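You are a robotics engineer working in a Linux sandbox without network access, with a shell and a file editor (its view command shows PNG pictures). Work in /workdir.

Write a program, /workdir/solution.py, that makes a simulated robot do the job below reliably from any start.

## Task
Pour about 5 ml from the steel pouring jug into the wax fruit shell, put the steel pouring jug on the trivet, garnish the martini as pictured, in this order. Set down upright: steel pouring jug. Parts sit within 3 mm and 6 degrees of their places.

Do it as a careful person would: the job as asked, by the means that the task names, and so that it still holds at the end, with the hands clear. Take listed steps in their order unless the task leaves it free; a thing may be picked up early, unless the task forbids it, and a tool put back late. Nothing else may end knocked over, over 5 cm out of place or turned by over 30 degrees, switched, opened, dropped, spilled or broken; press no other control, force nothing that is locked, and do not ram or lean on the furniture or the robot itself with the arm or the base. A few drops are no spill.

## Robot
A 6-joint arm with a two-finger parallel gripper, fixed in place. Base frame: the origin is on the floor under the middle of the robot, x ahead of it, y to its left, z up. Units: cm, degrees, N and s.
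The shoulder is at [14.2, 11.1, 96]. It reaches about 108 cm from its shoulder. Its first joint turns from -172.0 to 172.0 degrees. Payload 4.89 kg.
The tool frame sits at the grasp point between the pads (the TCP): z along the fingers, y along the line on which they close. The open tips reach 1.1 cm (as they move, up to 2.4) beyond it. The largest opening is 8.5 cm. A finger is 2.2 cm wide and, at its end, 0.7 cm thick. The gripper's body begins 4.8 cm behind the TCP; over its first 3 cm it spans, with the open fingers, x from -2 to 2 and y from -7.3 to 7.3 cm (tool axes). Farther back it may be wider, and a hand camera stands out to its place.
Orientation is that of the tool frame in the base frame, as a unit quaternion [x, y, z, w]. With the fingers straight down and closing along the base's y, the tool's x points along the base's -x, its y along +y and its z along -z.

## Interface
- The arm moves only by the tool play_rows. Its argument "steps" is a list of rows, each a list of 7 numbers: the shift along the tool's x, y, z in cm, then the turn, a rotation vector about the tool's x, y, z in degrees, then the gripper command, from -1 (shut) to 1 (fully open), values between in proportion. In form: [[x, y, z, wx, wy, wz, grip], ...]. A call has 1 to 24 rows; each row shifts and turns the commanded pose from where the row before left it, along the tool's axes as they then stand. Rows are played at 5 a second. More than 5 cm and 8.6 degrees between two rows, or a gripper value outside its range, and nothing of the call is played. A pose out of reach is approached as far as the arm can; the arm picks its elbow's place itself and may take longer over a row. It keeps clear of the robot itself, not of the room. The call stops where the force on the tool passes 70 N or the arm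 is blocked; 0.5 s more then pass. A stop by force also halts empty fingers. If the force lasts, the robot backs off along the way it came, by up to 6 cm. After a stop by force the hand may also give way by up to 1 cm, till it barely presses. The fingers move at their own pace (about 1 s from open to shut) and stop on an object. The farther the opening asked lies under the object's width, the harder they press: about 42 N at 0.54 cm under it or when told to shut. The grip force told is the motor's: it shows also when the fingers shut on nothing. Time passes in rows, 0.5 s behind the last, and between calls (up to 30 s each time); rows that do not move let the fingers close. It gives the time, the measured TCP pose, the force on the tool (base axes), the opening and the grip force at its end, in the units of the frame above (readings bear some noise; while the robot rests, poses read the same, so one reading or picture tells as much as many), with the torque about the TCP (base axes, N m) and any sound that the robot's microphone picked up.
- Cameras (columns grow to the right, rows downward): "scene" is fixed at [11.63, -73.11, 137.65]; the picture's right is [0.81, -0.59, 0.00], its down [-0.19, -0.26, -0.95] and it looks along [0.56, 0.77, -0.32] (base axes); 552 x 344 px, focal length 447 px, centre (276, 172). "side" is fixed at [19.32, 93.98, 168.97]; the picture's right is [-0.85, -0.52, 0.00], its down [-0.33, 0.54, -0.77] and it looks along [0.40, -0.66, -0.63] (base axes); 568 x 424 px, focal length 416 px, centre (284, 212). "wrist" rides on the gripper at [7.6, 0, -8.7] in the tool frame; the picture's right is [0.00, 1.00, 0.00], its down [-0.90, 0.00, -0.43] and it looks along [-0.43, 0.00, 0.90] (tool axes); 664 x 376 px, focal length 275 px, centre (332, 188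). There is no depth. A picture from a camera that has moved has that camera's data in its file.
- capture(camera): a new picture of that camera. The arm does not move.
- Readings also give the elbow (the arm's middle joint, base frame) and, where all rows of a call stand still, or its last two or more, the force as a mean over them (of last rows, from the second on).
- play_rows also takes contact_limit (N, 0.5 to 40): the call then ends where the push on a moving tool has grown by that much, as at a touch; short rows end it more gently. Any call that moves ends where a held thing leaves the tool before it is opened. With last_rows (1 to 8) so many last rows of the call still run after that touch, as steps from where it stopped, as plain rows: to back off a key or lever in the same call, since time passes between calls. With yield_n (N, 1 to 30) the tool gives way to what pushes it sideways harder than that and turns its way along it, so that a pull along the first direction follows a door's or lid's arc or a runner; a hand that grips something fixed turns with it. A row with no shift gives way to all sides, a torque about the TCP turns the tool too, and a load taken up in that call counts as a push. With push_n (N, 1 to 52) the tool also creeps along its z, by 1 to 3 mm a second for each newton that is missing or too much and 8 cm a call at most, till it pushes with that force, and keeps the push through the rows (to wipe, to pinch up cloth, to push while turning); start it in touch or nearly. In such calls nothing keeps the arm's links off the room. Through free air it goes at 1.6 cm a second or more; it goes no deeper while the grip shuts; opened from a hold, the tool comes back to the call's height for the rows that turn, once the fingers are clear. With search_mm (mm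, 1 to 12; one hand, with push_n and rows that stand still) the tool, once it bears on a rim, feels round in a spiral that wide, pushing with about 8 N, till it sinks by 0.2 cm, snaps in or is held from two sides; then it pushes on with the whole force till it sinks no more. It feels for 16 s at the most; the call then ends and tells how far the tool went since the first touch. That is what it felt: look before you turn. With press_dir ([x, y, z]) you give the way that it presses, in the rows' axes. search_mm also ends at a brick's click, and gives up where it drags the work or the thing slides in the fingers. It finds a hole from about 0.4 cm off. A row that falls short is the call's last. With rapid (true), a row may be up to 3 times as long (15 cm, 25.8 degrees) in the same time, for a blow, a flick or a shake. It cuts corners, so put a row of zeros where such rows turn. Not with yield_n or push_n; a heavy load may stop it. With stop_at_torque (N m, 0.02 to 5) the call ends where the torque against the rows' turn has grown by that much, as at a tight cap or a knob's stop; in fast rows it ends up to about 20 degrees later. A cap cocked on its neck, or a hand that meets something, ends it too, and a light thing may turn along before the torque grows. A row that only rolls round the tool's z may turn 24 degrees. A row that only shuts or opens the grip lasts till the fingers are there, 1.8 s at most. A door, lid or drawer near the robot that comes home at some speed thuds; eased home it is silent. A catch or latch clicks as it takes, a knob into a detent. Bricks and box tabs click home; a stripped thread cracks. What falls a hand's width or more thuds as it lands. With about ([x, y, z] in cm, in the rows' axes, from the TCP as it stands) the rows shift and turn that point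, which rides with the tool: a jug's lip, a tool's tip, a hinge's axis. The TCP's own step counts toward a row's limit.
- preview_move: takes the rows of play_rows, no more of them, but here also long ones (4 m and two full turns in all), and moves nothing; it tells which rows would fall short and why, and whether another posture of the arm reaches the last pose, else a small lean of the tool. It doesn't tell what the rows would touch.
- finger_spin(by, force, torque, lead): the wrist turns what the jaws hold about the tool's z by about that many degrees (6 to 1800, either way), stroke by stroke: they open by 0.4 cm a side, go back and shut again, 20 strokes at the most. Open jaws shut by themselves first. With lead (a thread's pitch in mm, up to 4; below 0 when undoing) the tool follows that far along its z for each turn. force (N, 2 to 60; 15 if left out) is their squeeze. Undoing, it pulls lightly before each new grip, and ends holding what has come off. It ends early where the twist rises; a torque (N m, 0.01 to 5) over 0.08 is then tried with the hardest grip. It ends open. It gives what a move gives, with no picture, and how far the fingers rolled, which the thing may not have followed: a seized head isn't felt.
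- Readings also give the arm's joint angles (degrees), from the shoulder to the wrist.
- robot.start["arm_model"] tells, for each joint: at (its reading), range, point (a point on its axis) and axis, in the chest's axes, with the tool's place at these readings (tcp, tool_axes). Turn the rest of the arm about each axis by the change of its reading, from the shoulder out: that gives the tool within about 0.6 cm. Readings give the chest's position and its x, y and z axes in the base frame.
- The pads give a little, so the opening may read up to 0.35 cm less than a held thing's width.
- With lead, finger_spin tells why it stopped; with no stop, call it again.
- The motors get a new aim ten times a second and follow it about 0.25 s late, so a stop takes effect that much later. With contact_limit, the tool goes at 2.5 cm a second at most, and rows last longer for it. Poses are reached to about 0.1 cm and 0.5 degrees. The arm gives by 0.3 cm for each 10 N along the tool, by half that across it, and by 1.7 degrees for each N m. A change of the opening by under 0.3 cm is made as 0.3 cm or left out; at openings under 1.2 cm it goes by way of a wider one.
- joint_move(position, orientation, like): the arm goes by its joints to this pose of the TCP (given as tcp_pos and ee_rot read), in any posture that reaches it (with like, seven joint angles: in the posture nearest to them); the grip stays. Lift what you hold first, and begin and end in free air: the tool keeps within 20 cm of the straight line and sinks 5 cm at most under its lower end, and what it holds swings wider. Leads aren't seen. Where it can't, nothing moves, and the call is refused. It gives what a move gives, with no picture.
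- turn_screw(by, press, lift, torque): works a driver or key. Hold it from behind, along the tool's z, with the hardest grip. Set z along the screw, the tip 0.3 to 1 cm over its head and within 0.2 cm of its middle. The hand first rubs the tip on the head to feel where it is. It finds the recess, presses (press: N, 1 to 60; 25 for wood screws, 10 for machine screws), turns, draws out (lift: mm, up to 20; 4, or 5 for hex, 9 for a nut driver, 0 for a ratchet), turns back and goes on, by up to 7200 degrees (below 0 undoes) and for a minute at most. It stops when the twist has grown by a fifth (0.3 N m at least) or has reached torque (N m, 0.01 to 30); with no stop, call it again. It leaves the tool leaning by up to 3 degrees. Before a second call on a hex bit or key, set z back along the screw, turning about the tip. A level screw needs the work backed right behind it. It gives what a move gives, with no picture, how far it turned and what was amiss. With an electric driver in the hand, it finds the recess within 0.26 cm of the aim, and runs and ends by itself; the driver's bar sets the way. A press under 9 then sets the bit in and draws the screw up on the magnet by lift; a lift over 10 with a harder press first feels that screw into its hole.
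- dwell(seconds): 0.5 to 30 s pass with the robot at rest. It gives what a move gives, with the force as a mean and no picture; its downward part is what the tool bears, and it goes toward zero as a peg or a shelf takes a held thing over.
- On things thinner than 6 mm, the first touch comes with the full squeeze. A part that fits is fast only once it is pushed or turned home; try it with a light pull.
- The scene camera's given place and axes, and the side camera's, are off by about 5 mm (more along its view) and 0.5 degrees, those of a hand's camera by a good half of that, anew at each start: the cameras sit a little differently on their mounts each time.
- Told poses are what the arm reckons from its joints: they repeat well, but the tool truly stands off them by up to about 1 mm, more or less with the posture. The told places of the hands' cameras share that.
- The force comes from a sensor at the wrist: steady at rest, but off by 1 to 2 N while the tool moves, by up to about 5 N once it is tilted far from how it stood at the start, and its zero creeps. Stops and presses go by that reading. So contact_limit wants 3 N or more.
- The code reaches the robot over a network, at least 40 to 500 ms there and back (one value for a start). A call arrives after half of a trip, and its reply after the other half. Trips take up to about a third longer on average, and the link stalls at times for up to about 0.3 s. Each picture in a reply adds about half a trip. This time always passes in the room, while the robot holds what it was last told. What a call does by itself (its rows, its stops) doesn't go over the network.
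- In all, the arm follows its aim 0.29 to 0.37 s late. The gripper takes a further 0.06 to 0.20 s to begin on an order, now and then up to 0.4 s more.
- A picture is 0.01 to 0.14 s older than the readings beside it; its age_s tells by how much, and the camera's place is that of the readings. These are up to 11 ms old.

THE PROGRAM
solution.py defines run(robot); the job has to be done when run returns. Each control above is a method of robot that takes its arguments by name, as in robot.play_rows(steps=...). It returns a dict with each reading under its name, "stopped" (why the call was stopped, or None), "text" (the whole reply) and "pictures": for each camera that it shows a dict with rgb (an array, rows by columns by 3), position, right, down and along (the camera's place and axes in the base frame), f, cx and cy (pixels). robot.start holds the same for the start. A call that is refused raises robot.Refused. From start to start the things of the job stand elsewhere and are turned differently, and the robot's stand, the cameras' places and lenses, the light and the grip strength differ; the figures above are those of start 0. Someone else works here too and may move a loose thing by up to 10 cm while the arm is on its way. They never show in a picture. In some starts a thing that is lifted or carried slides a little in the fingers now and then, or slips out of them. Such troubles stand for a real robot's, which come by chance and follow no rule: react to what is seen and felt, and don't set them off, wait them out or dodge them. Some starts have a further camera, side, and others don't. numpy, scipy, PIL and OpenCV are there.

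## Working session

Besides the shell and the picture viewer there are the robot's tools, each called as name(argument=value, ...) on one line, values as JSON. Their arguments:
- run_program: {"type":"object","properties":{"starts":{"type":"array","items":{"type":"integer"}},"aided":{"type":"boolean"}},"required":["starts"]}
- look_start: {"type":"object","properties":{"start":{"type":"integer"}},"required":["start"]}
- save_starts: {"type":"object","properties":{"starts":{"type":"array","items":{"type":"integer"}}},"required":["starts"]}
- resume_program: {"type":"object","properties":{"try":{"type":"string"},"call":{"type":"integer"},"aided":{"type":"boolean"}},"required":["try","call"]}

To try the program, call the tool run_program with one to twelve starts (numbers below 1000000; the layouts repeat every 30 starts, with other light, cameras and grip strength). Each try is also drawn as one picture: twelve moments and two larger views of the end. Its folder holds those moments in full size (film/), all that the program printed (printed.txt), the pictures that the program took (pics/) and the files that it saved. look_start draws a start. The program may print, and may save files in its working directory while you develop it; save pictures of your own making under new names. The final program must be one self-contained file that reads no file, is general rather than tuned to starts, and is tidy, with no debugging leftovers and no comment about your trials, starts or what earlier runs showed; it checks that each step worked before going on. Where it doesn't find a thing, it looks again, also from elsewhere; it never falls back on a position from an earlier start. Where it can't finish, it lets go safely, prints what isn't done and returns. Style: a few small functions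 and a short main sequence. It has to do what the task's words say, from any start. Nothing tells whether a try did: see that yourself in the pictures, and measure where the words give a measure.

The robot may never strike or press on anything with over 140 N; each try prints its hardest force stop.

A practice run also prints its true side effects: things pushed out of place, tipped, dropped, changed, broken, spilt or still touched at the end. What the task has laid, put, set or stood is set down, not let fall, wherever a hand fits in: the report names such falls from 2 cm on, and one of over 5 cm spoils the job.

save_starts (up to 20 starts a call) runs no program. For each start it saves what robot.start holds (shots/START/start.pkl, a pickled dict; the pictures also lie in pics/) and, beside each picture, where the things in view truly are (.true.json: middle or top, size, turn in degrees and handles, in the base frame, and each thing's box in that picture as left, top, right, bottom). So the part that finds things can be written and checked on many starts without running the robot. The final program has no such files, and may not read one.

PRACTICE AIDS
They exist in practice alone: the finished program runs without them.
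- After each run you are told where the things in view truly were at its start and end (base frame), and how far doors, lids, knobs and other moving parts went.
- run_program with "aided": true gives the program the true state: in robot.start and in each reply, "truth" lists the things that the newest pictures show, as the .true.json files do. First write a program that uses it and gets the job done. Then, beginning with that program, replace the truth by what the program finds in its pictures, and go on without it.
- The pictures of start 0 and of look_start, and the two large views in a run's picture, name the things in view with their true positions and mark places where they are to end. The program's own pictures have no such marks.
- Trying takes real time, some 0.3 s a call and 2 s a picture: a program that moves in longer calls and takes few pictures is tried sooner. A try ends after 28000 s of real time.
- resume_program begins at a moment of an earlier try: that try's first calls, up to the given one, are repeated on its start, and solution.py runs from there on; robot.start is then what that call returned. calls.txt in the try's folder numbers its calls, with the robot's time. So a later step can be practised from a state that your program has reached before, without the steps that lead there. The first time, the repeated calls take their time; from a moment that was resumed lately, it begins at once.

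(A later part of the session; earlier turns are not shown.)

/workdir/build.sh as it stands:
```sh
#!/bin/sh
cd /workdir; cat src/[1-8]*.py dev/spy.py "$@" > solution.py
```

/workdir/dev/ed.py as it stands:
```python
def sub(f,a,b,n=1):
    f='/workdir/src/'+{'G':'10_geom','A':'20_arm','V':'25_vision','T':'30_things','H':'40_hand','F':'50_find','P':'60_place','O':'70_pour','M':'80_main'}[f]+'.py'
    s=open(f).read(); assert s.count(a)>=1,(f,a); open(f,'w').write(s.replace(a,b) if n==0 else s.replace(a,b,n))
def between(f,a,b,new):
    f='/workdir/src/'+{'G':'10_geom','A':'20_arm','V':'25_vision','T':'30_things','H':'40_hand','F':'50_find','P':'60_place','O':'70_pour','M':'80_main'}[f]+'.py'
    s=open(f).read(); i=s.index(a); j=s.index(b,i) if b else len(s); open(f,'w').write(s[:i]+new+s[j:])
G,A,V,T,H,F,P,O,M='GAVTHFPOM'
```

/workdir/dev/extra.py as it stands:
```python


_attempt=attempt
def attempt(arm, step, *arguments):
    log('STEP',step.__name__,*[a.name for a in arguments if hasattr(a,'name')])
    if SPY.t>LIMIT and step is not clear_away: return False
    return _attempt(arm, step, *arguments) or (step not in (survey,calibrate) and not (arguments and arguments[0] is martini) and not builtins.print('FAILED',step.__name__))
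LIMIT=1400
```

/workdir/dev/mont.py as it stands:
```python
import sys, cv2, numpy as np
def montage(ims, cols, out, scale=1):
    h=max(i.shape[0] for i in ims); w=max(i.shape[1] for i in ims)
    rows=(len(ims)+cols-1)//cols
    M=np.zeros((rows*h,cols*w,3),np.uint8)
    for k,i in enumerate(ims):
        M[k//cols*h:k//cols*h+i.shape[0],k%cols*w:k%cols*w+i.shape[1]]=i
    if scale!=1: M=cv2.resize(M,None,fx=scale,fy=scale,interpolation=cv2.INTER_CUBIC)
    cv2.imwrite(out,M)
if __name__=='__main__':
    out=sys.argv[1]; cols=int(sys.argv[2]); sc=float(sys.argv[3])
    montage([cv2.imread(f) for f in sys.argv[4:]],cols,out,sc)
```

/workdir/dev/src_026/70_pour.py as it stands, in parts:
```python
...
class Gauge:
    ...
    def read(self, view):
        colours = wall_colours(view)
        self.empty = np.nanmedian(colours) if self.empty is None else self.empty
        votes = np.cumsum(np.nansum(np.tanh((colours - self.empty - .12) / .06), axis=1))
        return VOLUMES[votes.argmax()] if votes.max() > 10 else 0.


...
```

```bash
cd /workdir && wc -l src/*.py && cat src/25_vision.py
```

```text
  102 src/10_geom.py
  110 src/20_arm.py
  190 src/25_vision.py
  217 src/30_things.py
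  141 src/40_hand.py
  190 src/50_find.py
  297 src/60_place.py
  117 src/70_pour.py
   30 src/80_main.py
 1394 total


# ---------------------------------------------------------------- pictures and outline fitting

MOUNT = pose((7.62, 0, -8.64), np.array([[0, 1, 0], [-.9028, 0, -.4301], [-.4301, 0, .9028]]).T)
SHADES = dict(  # weights of the logarithms of red, green and blue
    dark=(-.33, -.33, -.33), light=(.33, .33, .33), pale=(-.6, .1, .9), grey=(-1.1, 0, 1.3), steel=(-1, -.2, .7), black=(-.6, -.3, .3),
    pink=(1.6, -3.4, 1.8), mint=(-1.2, 1.9, -.6), green=(-.9, 1.3, -.4), yellow=(.5, .5, -1), red=(.9, -.9, 0), brown=(.1, -.9, .3),
    blue=(-1, 0, 1), violet=(.3, -1.5, 1.2), straw=(-2.4, 3.3, -.7))


def sample(image, uv):
    """Interpolated picture values at pixel places of any shape."""
    places = np.asarray(uv, np.float32).reshape(-1, uv.shape[-2] if uv.ndim > 1 else 1, 2)
    values = cv2.remap(image, places, None, cv2.INTER_LINEAR, borderMode=cv2.BORDER_REPLICATE) if uv.size else np.zeros(0)
    return values.reshape(uv.shape[:-1])


def told_tool(picture):
    """The tool pose that goes with a wrist picture."""
    axes = np.array([picture["right"], picture["down"], picture["along"]]).T
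    return pose(picture["position"], Rotation.from_matrix(axes).as_matrix()) @ inv(MOUNT)


def finger_pieces(opening):
    """Convex pieces that cover the fingers in a wrist picture."""
    tip, y = tip_reach(opening), opening / 2
    pad = block((-1.12, 1.12), (y, y + .75), (tip - 3.8, tip))
    back = np.vstack([block((-.8, .8), (y + .7, y + 1.3), (tip - 4, tip - .6)), block((-1, 1), (y, y + 2.4), (tip - 5, tip - 3.8))])
    link = np.vstack([block((-2, 2), (y + .2, y + 2.9), (tip - 5.5, tip - 3.7)), block((-2, 2), (y * .4, y * .5 + 5.2), (-7.4, -6))])
    body = block((-2, 2), (-4, 4), (-7.4, -4.8))
    return [piece * [1, side, 1] for piece in (pad, back, link) for side in (1, -1)] + [body]


class View:
    """A wrist picture, the pose of the tool that took it and the mask of what the hand leaves free."""

    def __init__(self, picture, tool, opening, mount):
        self.tool, self.f, self.cx, self.cy = tool, float(picture["f"]), float(picture["cx"]) - .5, float(picture["cy"]) - .5
        self.log, self.shades, self.floor = np.log(picture["rgb"].astype(np.float32) + 12), {}, 0.
        self.remount(mount)
        self.free = np.pad(np.ones(np.subtract(self.log.shape[:2], 6), np.float32), 3)
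        self.free = self.behind(tool, finger_pieces(opening)).free

    def remount(self, mount):
        self.mount, self.camera = mount, self.tool @ mount

    def behind(self, T, pieces):
        """The same view without what some convex pieces hide."""
        view, cover = copy.copy(self), np.zeros_like(self.free)
        for piece in pieces:
            cv2.fillConvexPoly(cover, cv2.convexHull(self.project(apply(T, piece)).round().astype(np.int32)), 1)
        view.free = self.free * (1 - cv2.dilate(cover, np.ones((5, 5))))
        return view

    def project(self, points, camera=None):
        return self.pixels(apply(inv(self.camera if camera is None else camera), points))

    def pixels(self, q):
        """The picture places of points in the camera's frame."""
        scale = self.f / np.maximum(q[..., 2], .5)
        return np.stack([q[..., 0] * scale + self.cx, q[..., 1] * scale + self.cy], -1)

    def shade(self, name, blur=.7):
        key = name.strip("±_"), blur
        if key not in self.shades:
            self.shades[key] = cv2.GaussianBlur(self.log @ np.float32(SHADES[key[0]]), None, blur)
        return self.shades[key]


def moved(T, looks):
    return [(shade, [apply(T, piece) for piece in pieces]) for shade, pieces in looks]


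def outline(view, T, pieces, spacing, covers):
    """Points (in the thing's frame), outward picture normals and pixels along the outline of a union of convex pieces."""
    hulls, points, normals, owners = [], [], [], []
    for k, piece in enumerate([*pieces, *covers]):
        uv = view.project(apply(T, piece)).astype(np.float32)
        order = cv2.convexHull(uv, returnPoints=False)[:, 0]
        order = np.r_[order, order[0]]
        sides = np.diff(uv[order], axis=0)
        run = np.r_[0, np.cumsum(np.linalg.norm(sides, axis=1))]
        at = np.linspace(0, run[-1], int(np.clip(run[-1] / spacing, 8, 300)), endpoint=False) + 1e-3
        side_normals = unit(sides[:, ::-1] * [1, -1])
        hulls.append((side_normals, np.sum(side_normals * uv[order[:-1]], 1)))
        points.append(np.array([np.interp(at, run, c) for c in piece[order].T]).T)
        normals.append(side_normals[np.searchsorted(run, at).clip(1, len(sides)) - 1])
        owners.append(np.full(len(at), k))
    points, normals, owners = map(np.concatenate, (points, normals, owners))
    uv = view.project(apply(T, points))
    shown = (owners < len(pieces)) & (apply(T, points)[:, 2] > view.floor)
    for k, (side_normals, offsets) in enumerate(hulls):
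        shown &= (owners == k) | ((uv @ side_normals.T - offsets).max(1) > .3)
    return points[shown], normals[shown], uv[shown]


def edges(view, T, looks, spacing=2.5, masked=True):
    """For each look (shade, pieces) of a thing that shows: its number, its shade and its outline.

    A shade with ± may be stronger or weaker than its background; one with _ lies behind the first look."""
    for k, (shade, pieces) in enumerate(looks):
        found = outline(view, T, pieces, spacing, looks[0][1] * ("_" in shade))
        shown = sample(view.free, found[2]) > (.9 if masked else -1)
        if shown.sum() > 2:
            yield k, shade, *(part[shown] for part in found)


def edge_offsets(view, shade, normals, uv, reach):
    """How far along each normal the nearest strong edge lies, and how clear it is (0 to 1)."""
    steps = np.arange(-reach - 1, reach + 1.01, .5)
    places = uv[:, None] + steps[:, None] * normals[:, None]
    profile = ndimage.uniform_filter1d(sample(view.shade(shade), places), 3, axis=0, mode="nearest")
    drop = (profile[:, :-4] - profile[:, 4:]) * (sample(view.free, places[:, 2:-2]) > .9)
    drop, steps = abs(drop) if "±" in shade else drop, steps[2:-2]
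    best = (drop * np.exp(-.5 * (steps / reach) ** 2))[:, 1:-1].argmax(1) + 1
    left, peak, right = (drop[np.arange(len(uv)), best + k] for k in (-1, 0, 1))
    fine = .25 * (right - left) / np.maximum(2 * peak - left - right, 1e-6)
    return steps[best] + fine.clip(-.5, .5), np.clip(peak / .12 - .15, 0, 1) * (abs(fine) < .5)


def motion(project):
    """Pixel motion per unit of each of the six pose steps."""
    return (np.stack([project(D) for D in SMALL_STEPS], -1) - project(np.eye(4))[..., None]) * 1e2


SMALL_STEPS = [nudge(step) for step in np.eye(6) * 1e-2]


def refine(looks, T, views, slack, reaches=(5, 4, 3, 2, 2), mount_slack=None):
    """Fit a thing's pose to the edges in the views; slack is how far it may move along and about its own axes.

    With mount_slack the views' camera may move on the hand, too. Gives the share of the outline on edges and the pose."""
    start, mount, swell = T, views[0].mount, np.eye(len(looks))
    prior = 1 / np.maximum(np.r_[slack, mount_slack or [0] * 6, [.15] * len(looks)], 1e-4) ** 2
    for reach in reaches:
        rows, found = [], []
        for view in views:
            for k, shade, points, normals, uv in edges(view, T, looks):
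                by_thing = motion(lambda D: view.project(apply(T @ D, points)))
                by_mount = motion(lambda D: view.project(apply(T, points), view.tool @ D @ view.mount)) if mount_slack else 0 * by_thing
                rows.append(np.c_[np.einsum("nk,nkj->nj", normals, np.dstack([by_thing, by_mount])), swell[[k] * len(uv)]])
                found.append(edge_offsets(view, shade, normals, uv, reach))
        if not rows:
            return 0., start
        rows, (offsets, clear) = np.vstack(rows), np.hstack(found)
        so_far = np.r_[step_of(inv(start) @ T), step_of(views[0].mount @ inv(mount)), [0] * len(looks)]
        step = np.zeros(len(prior))
        for scale in reach * np.array([.7, .5, .4, .35, .35]):
            weights = clear / (1 + ((offsets - rows @ step) / scale) ** 2) ** 2
            step = np.linalg.solve(rows.T * weights @ rows + np.diag(prior), rows.T @ (weights * offsets) - prior * so_far)
        T = T @ nudge(step[:6])
        for view in views if mount_slack else ():
            view.remount(nudge(step[6:12]) @ view.mount)
    return np.sum(clear * (abs(offsets - rows @ step) < 1.2)) / (len(clear) + 15), T


def scan(looks, T, views, offsets, blur):
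    """Score a pose at each world offset by the edges along its outline. Gives the best score and pose."""
    total, count = np.zeros((2, len(offsets)))
    for view in views:
        if sample(view.free, view.project(apply(T, looks[0][1][0]).mean(0) + offsets)).any() or len(views) < 4:
            for _, shade, points, normals, _ in edges(view, T, looks, 3 * blur, masked=False):
                uv = view.pixels(np.float32(apply(inv(view.camera) @ T, points)) + np.float32(offsets @ view.camera[:3, :3])[:, None])
                image, out = view.shade(shade, blur * .7), np.float32(blur * normals)
                drop, seen = sample(image, uv - out) - sample(image, uv + out), sample(view.free, uv)
                total += (np.tanh((abs(drop) - .03 if "±" in shade else drop) / .15) * seen).sum(1)
                count += seen.sum(1) * .8 + .2 * len(points)
    scores = total / (count + 15)
    return scores.max(), pose(offsets[scores.argmax()]) @ T


def best(scored, count=1):
    return sorted(scored, key=lambda pair: -pair[0])[:count]


def lattice(reach, step, axes=(X, Y)):
    """Offsets within a reach along some axes."""
    steps = np.array(list(itertools.product(np.arange(-(reach // step), reach // step + 1) * step, repeat=len(axes))))
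    return steps[np.linalg.norm(steps, axis=1) <= reach] @ np.array(axes)


def mount_by_pads(view):
    """The camera's place on the hand, from where it sees the open pads."""
    face = np.array([[x * side, 4.29, z] for x, z in ((1.12, -2.7), (1.12, .7), (.79, 1.11)) for side in (1, -1)])
    pad = np.vstack([face, face + [0, .11, 0]])
    looks, bare = [("dark", [pad, pad * [1, -1, 1]])], copy.copy(view)
    bare.free = np.float32(np.indices(view.free.shape)[0] < view.project(apply(view.tool, [1.1, 4.3, -2.1]))[1])
    guess = scan(looks, view.tool, [bare], lattice(1.1, .15, (X, Y, Z)), 2)[1]
    return inv(refine(looks, guess, [bare], [.3, .3, .3, 0, 0, 0])[1]) @ view.tool @ view.mount
```

```bash
cd /workdir && cat src/50_find.py && cat dev/t18.py
```

```text
# ---------------------------------------------------------------- finding things

CLOSE, WIDE = ((-26, -7), (0, -21), (26, -7)), ((-20, -14), (0, -4), (20, -14))
LEAST_SUPPORT = .33
ROW = {jug: 18, shell: 35, board: 55, garnish_board: 82}    # about how far along the table from the trivet to search first


def ways_to_rest(thing):
    """Upright and fallen: the looks, the turns, the axes along which it may be off and the slack in height, tilt and turn."""
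    upright = thing.looks, [turn(Z, yaw) for yaw in thing.yaws], (X, Y), (0, *thing.slack)
    turns = [turn(Z, heading) @ fall for fall in thing.falls for heading in range(0, 360, 15)]
    return [upright] + [(thing.side_looks or thing.looks, turns, (X, Y, Z), (.4, 6, 6, 8 * (thing not in (martini, shot, straw))))] * bool(turns)


def unhidden(views, thing, T):
    """The views without what hides a thing at a pose: other things in front of it, and the slot it stands in."""
    centre = apply(T, thing.middle)
    for view in views:
        depth, view = apply(inv(view.camera), centre)[2] + (thing.size > 8) * 30, copy.copy(view)
        view.floor = T[2, 3] + max(thing.sunk, thing.seat.depth * (T[2, 3] > TABLE + 5)) + .15 if thing.sunk and tilt_of(T) < 15 else 0.
        for other in LOOSE:
            P = view.tool @ view.hold if other is view.held else other.pose
            if other is not thing and P is not None:
                pieces = [(piece, apply(inv(view.camera) @ P, piece)[:, 2]) for piece in other.pieces() if apply(P, piece)[:, 2].max() > centre[2]]
                view = view.behind(P, [piece for piece, depths in pieces if depths.min() > .5 and depths.mean() < depth])
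        yield view


def fit(thing, centre, views, step):
    """The support and the pose of the best fit of a thing near a point, in any of its ways to rest."""
    found = []
    for fallen, (looks, turns, axes, slack) in enumerate(ways_to_rest(thing)):
        poses = [rested(thing, pose(centre) @ R @ inv(pose(thing.middle))) for R in turns]
        shown, offsets = list(unhidden(views, thing, poses[0])), lattice(step * (3.1 if fallen else 6.1), step, axes)
        rises = {0, thing.sunk * (thing in (lime, sign) and not fallen)}    # these two also stand outside their slots
        for (_, T), rise in itertools.product(best([scan(looks, T, shown, offsets, 3) for T in poses], 3), rises):
            support, T = refine(looks, shift(z=rise) @ rested(thing, T), shown, [.4, .4, *slack], (7, 5, 4, 3, 2, 2))
            found.append((support * (1 if not fallen else .95 if tilt_of(T) > 15 else .7), T))
    return best(found)[0]


def refit(thing, views, turning=True, more_looks=()):
    """The corrected pose of a thing that should not have moved."""
    looks, _, axes, slack = ways_to_rest(thing)[-1 if tilt_of(thing.pose) > 15 else 0]
    if thing.side_looks and apply(inv(thing.pose), views[-1].camera[:3, 3])[2] < thing.middle[2] + 3:
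        looks, turning = thing.side_looks, len(axes) > 2
    views, looks = list(unhidden(views, thing, thing.pose)), [*looks, *more_looks]
    guess = scan(looks, thing.pose, views, lattice(.46, .15, axes), 2)[1]
    support, T = refine(looks, guess, views, np.multiply([.5, .5, *slack], [.4] * 3 + [.4 * turning] * 3))
    log("refit", thing.name, support, step_of(inv(thing.pose) @ T), len(views))
    if support < LEAST_SUPPORT * .7:
        thing.sure = False
        raise Trouble(f"the {thing.name} is not where it was")
    return T


def hits(thing, views, places):
    """Rough poses of a thing round some places, on the table or on a board, the likeliest first."""
    step, blur = (.4, 2) if thing.size < 4 else (.7, 3) if thing.size < 8 else (1, 4)
    offsets, found = np.vstack([lattice(7, step) + height * Z for height in ((.2, 1.4) if thing in GARNISH else (0,))]), []
    for looks, turns, _, _ in ways_to_rest(thing):
        poses = [R @ inv(pose(thing.middle)) for R in turns[::2 if len(turns) < 30 else 3]]
        poses = [shift(z=TABLE - apply(T, np.vstack(thing.pieces()))[:, 2].min()) @ T for T in poses]
        for place in places:
            found += best([scan(looks, pose(place) @ T, views, offsets, blur) for T in poses], 2)
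    return [T for _, T in best(found, len(found))]


def sweep(thing, views, middle, reach):
    """The supports and poses of the likeliest finds of a thing round a point; the outer places only if the inner ones show none."""
    places, clear_find = middle * [1, 1, 0] + sorted(lattice(reach, 9.8), key=np.linalg.norm), .45 if thing in GARNISH else .7
    others, found = Space(placed(thing, board, garnish_board, trivet), 0), []
    for part in places[:9], places[9:]:
        tried = []
        for T in hits(thing, views, part) if all(support < clear_find for support, _ in found) else ():
            centre = apply(T, thing.middle)
            new = all(np.linalg.norm(centre - other) > 2.5 for other in tried)
            if new and len(tried) < 4 and others.gap(np.r_[centre, 0][None]) > .5 and all(support < clear_find + .1 for support, _ in found):
                tried.append(centre)
                found.append(fit(thing, centre, views, .39 if thing.size < 4 else .56 if thing.size < 8 else .8))
    log("sweep", thing.name, *[np.r_[s, apply(T, thing.middle)] for s, T in best(found, 2)])
    return [(support, T) for support, T in best(found, 2) if support > LEAST_SUPPORT]


def inspect(arm, thing, T):
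    """Look closely at a pose where a thing may be, and take its true one if it is there. Gives the views then."""
    centre, distance = apply(T, thing.middle), 11 + 2.1 * thing.size
    before, thing.pose = thing.pose, T
    views = views_from(arm, viewpoints(arm, centre, distance, CLOSE, thing))
    support, found = fit(thing, centre, views, distance / 45)
    if tilt_of(found) > 15:
        support, found = best([(support, found), fit(thing, apply(found, thing.middle), views, distance / 45)])[0]
    log("inspect", thing.name, support, found[:3, 3] - T[:3, 3], tilt_of(found))
    as_expected = thing.sure and np.linalg.norm(apply(found, thing.middle) - centre) < .8
    thing.sure = support > LEAST_SUPPORT * (.6 if as_expected else 1)
    thing.pose = found if thing.sure else before
    return views if thing.sure else None


def along_table(y):
    return apply(trivet.pose, (-21, y, 0))


def locate(arm, thing):
    """Get a close fix on a thing, searching round its last place and then the whole work area if need be. Gives the close views."""
    last = along_table(ROW.get(thing, ROW[garnish_board])) if thing.pose is None else np.r_[thing.centre()[:2], TABLE]
    views = thing.pose is not None and inspect(arm, thing, thing.pose)
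    row = sorted(map(along_table, range(0, 120, 22)), key=lambda spot: np.linalg.norm(spot - last))
    spots = iter([last, *(last + lattice(11, 11)[[0, 4, 1, 3]]), *row])
    while not views:
        spot = next(spots, None)
        if spot is None:
            raise Trouble(f"the {thing.name} was not found")
        wide = views_from(arm, viewpoints(arm, spot, 26 + 2 * thing.size, WIDE))
        for _, T in sweep(thing, wide, spot, 15):
            views = views or inspect(arm, thing, T)
    return views


def spot(arm, thing, views, middle, reach):
    """Take a thing's pose from some views: where it was, if they show it there, or else the best find round a point."""
    arm.robot.dwell(seconds=.5)    # keeps the link to the robot alive through long searches
    stayed = thing in GARNISH and thing.pose is not None and fit(thing, thing.centre(), views, .39)
    finds = [stayed] if stayed and stayed[0] > .45 else sweep(thing, views, middle, reach)
    thing.pose = finds[0][1] if finds else thing.pose


def remount(arm, views, mount):
    arm.mount = mount
    for view in views:
        view.remount(mount)


def set_by_pads(arm, views):
    remount(arm, views, nudge(np.median([step_of(mount_by_pads(view) @ inv(MOUNT)) for view in views], 0)) @ MOUNT)


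def calibrate(arm):
    """Find how the camera is turned on the hand, from views of the serving board from three sides."""
    locate(arm, board)
    views = [view for azimuth in (330, 90, 210)
             for view in views_from(arm, viewpoints(arm, board.centre(), 24, CLOSE[::2], board, (azimuth, azimuth + 30)))]
    views = list(unhidden(views, board, board.pose))
    support, board.pose = refine(board.looks, board.pose, views, [.3, .3, 0, 0, 0, 2], (6, 4, 3, 3, 2, 2, 2), [.003] * 3 + [.5] * 3)
    log("calibrated", support, step_of(views[0].mount @ inv(MOUNT)))
    if support < LEAST_SUPPORT * 1.15:
        raise Trouble(f"the {board.name} is not where it was")
    arm.mount = views[0].mount


def find_trivet(arm):
    """Find the trivet at the right end of the table, and with it the fittings round the work. Gives the views."""
    views = []
    for x, y in (52, -18), (52, -34), (58, -4), (58, -46):
        views += views_from(arm, [shift(x, y, 127) @ FINGERS_DOWN @ turn(Y, -10)])
        set_by_pads(arm, views)
        for support, T in sweep(trivet, views, np.array([76, -28, 0]), 30)[:1] if len(views) > 1 else ():
            if support > .6:
                trivet.pose, workshop.pose, leaflet.pose = T, T, T @ shift(-4, 63)
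                return views
    raise Trouble(f"the {trivet.name} was not found")


def survey_garnish(arm, far_views=()):
    """Take in where the parts stand on and round the garnish board."""
    middle = garnish_board.centre()
    views = [*far_views, *(view for y in (-5, 9) for view in views_from(arm, viewpoints(arm, middle + y * Y, 36, WIDE[::2])))]
    for thing in garnish_board, martini, shot, lime, straw, sign, swirl, blossom:
        if not thing.sure:
            spot(arm, thing, views, middle, {garnish_board: 10, martini: 35}.get(thing, 22))
    locate(arm, martini)


def survey(arm):
    """Find everything, from far and then from nearer."""
    views = find_trivet(arm)[:1] + [views_from(arm, viewpoints(arm, along_table(y), 46, [(0, -10)]))[0] for y in (15, 42, 68, 94)]
    set_by_pads(arm, views)
    spot(arm, leaflet, views, leaflet.centre(), 10)
    for thing in jug, garnish_board, board, shell:
        spot(arm, thing, views, along_table(ROW[thing]), 15)
    if garnish_board.pose is None:
        locate(arm, garnish_board)
    survey_garnish(arm, views[3:])
    locate(arm, jug)
    UNSEEN.clear()
    for thing in GARNISH:
        if thing.pose is None:
            locate(arm, thing)
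from util import *
import util,re,multiprocessing as mp
def one(d):
    out=[]; util.log=lambda *a: out.append(a)
    I=[i for i in range(3,14) if load(d,i).tag=='survey']; I=I[-6:]
    V=[load(d,i) for i in I]; restore(V[-1]); mid=garnish_board.centre()
    for v in V: v.remount(V[-1].mount)
    arm=type('A',(),{'robot':type('R',(),{'dwell':staticmethod(lambda **k:None)})})
    old={m[1]:float(m[2]) for m in re.finditer(r'v%d c\d+ sweep (.*?) \[\s*(\S+)'%I[-1],open(f'runs/{d}/log.txt').read())}
    s=d+' '; c0=time.process_time()
    for th in martini,shot,lime,straw,sign,swirl,blossom:
        th.pose=None; spot(arm,th,V,mid,35 if th is martini else 22); t=V[-1].truth.get(th.name)
        sup=out[-1][2][0] if len(out[-1])>2 else 0
        err=np.linalg.norm(apply(th.pose,(0,0,t['size'][2]/2))[:2]-t['centre'][:2]) if th.pose is not None and t else -1
        if not 0<=err<1.2 or sup<old.get(th.name,0)-.1: s+=' %s %.2f/%.2f e%.1f;'%(th.name.split()[-1 if 'candle' not in th.name else 0],sup,old.get(th.name,0),err)
    return s+' cpu %.0f'%(time.process_time()-c0)
with mp.Pool(2) as p:
    for r in p.imap(one,[d[5:] for d in sorted(glob.glob('runs/%s_start*'%sys.argv[1]))]): print(r,flush=True)
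```

```bash
cd /workdir && cat > dev/e31.py <<'EOF'
exec(open('dev/ed.py').read())
sub(V,'''    places = np.asarray(uv, np.float32).reshape(-1, uv.shape[-2] if uv.ndim > 1 else 1, 2)
    values = cv2.remap(image, places, None, cv2.INTER_LINEAR, borderMode=cv2.BORDER_REPLICATE) if uv.size else np.zeros(0)
    return values.reshape(uv.shape[:-1])
''','''    if uv.size == 0:
        return np.zeros(uv.shape[:-1])
    places = np.asarray(uv, np.float32).reshape(-1, uv.shape[-2] if uv.ndim > 1 else 1, 2)
    return cv2.remap(image, places, None, cv2.INTER_LINEAR, borderMode=cv2.BORDER_REPLICATE).reshape(uv.shape[:-1])
''')
EOF
python dev/e31.py && ./build.sh dev/extra.py && time OMP_NUM_THREADS=1 python dev/t18.py 025; cat dev/util.py | head -40
```

```text
025_start30  cpu 30
025_start31  cpu 42
025_start32  cpu 43
025_start33  cpu 33
025_start35  cpu 31
025_start37  straw 0.27/0.26 e-1.0; blossom 0.26/0.26 e-1.0; cpu 69
025_start38  martini 0.38/0.38 e51.0; shot 0.48/0.68 e1.7; straw 0.30/0.30 e-1.0; cpu 50
025_start39  cpu 47
025_start40  shot 0.44/0.57 e0.1; straw 0.27/0.27 e-1.0; cpu 74
025_start43  straw 0.28/0.28 e-1.0; cpu 51
025_start44  straw 0.26/0.26 e-1.0; blossom 0.22/0.22 e-1.0; cpu 68
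025_start45  cpu 39
import sys,pickle,glob,time,json,os
sys.path.insert(0,'/workdir/dev')
from mont import montage
from scipy.spatial.distance import cdist
for _f in sorted(glob.glob('/workdir/src/[1-8]*.py')): exec(open(_f).read())
np.set_printoptions(precision=3,suppress=True,linewidth=200)
def loadv(d,tag=None):
    V=[]
    for f in sorted(glob.glob(f'/workdir/runs/{d}/v*.pkl')):
        r=pickle.load(open(f,'rb')); c=r['pictures']['wrist']
        if tag and r['tag']!=tag: continue
        R=np.array([c['right'],c['down'],c['along']]).T; u,_,vt=np.linalg.svd(R)
        V.append(dict(C=pose(c['position'],u@vt),rgb=c['rgb'],r=r,tag=r['tag'],truth=r.get('all')))
    return V
def prj(C,P):
    q=apply(inv(C),P); return q[...,:2]/q[...,2:]*275+[331.5,187.5]
def ortho(v,T,xr,yr,k,D=np.eye(4)):
    x,y=np.meshgrid(np.arange(*xr,1/k),np.arange(yr[1],yr[0],-1/k))
    u=prj(v['C']@D,apply(T,np.dstack([x,y,0*x]))).astype(np.float32)
    return cv2.remap(v['rgb'][...,::-1].copy(),u[...,0],u[...,1],cv2.INTER_CUBIC)
def grid(im,xr,yr,k,s=1):
    im=im.copy()
    for x in np.arange(np.ceil(xr[0]),xr[1],s):
        for y in np.arange(np.ceil(yr[0]),yr[1],s):
            cv2.circle(im,(int(round((x-xr[0])*k)),int(round((yr[1]-y)*k))),2 if x%5==0 and y%5==0 else 1,(0,0,255) if x==0 or y==0 else (0,255,0),-1)
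    return im
def views_of(d,tag=None,mount=None):
    out=[]
    for v in loadv(d,tag):
        r=v['r']; L=r.get('last') or dict(tcp_pos=(v['C']@inv(MOUNT))[:3,3],opening=8.5); w=View(r['pictures']['wrist'],pose(L['tcp_pos'],told_tool(r['pictures']['wrist'])[:3,:3]),L['opening'],MOUNT if mount is None else mount); w.rgb=v['rgb']; w.truth=v['truth'] or {t['name']:t for t in r.get('truth',[])}; w.tag=v['tag']; out.append(w)
    return out
def vortho(v,T,xr,yr,k):
    x,y=np.meshgrid(np.arange(*xr,1/k),np.arange(yr[1],yr[0],-1/k))
    u=v.project(apply(T,np.dstack([x,y,0*x]))).astype(np.float32)
    return cv2.remap(v.rgb[...,::-1].copy(),u[...,0],u[...,1],cv2.INTER_CUBIC)
def overlay(v,T,looks,size=400,pad=1.25,dots=True):
    P=np.vstack([p for _,ps in looks for p in ps]); u=v.project(apply(T,P)); c=(u.max(0)+u.min(0))/2; k=size/max((u.max(0)-u.min(0)).max()*pad,40)
    M=np.array([[-k,0,size/2+k*c[0]],[0,-k,size/2+k*c[1]]])
    im=cv2.warpAffine(v.rgb[...,::-1].copy(),M,(size,size),flags=cv2.INTER_CUBIC)
    im=(255*(im/255)**.8).astype(np.uint8)
real	4m57.913s
user	9m36.778s
sys	0m1.168s
```

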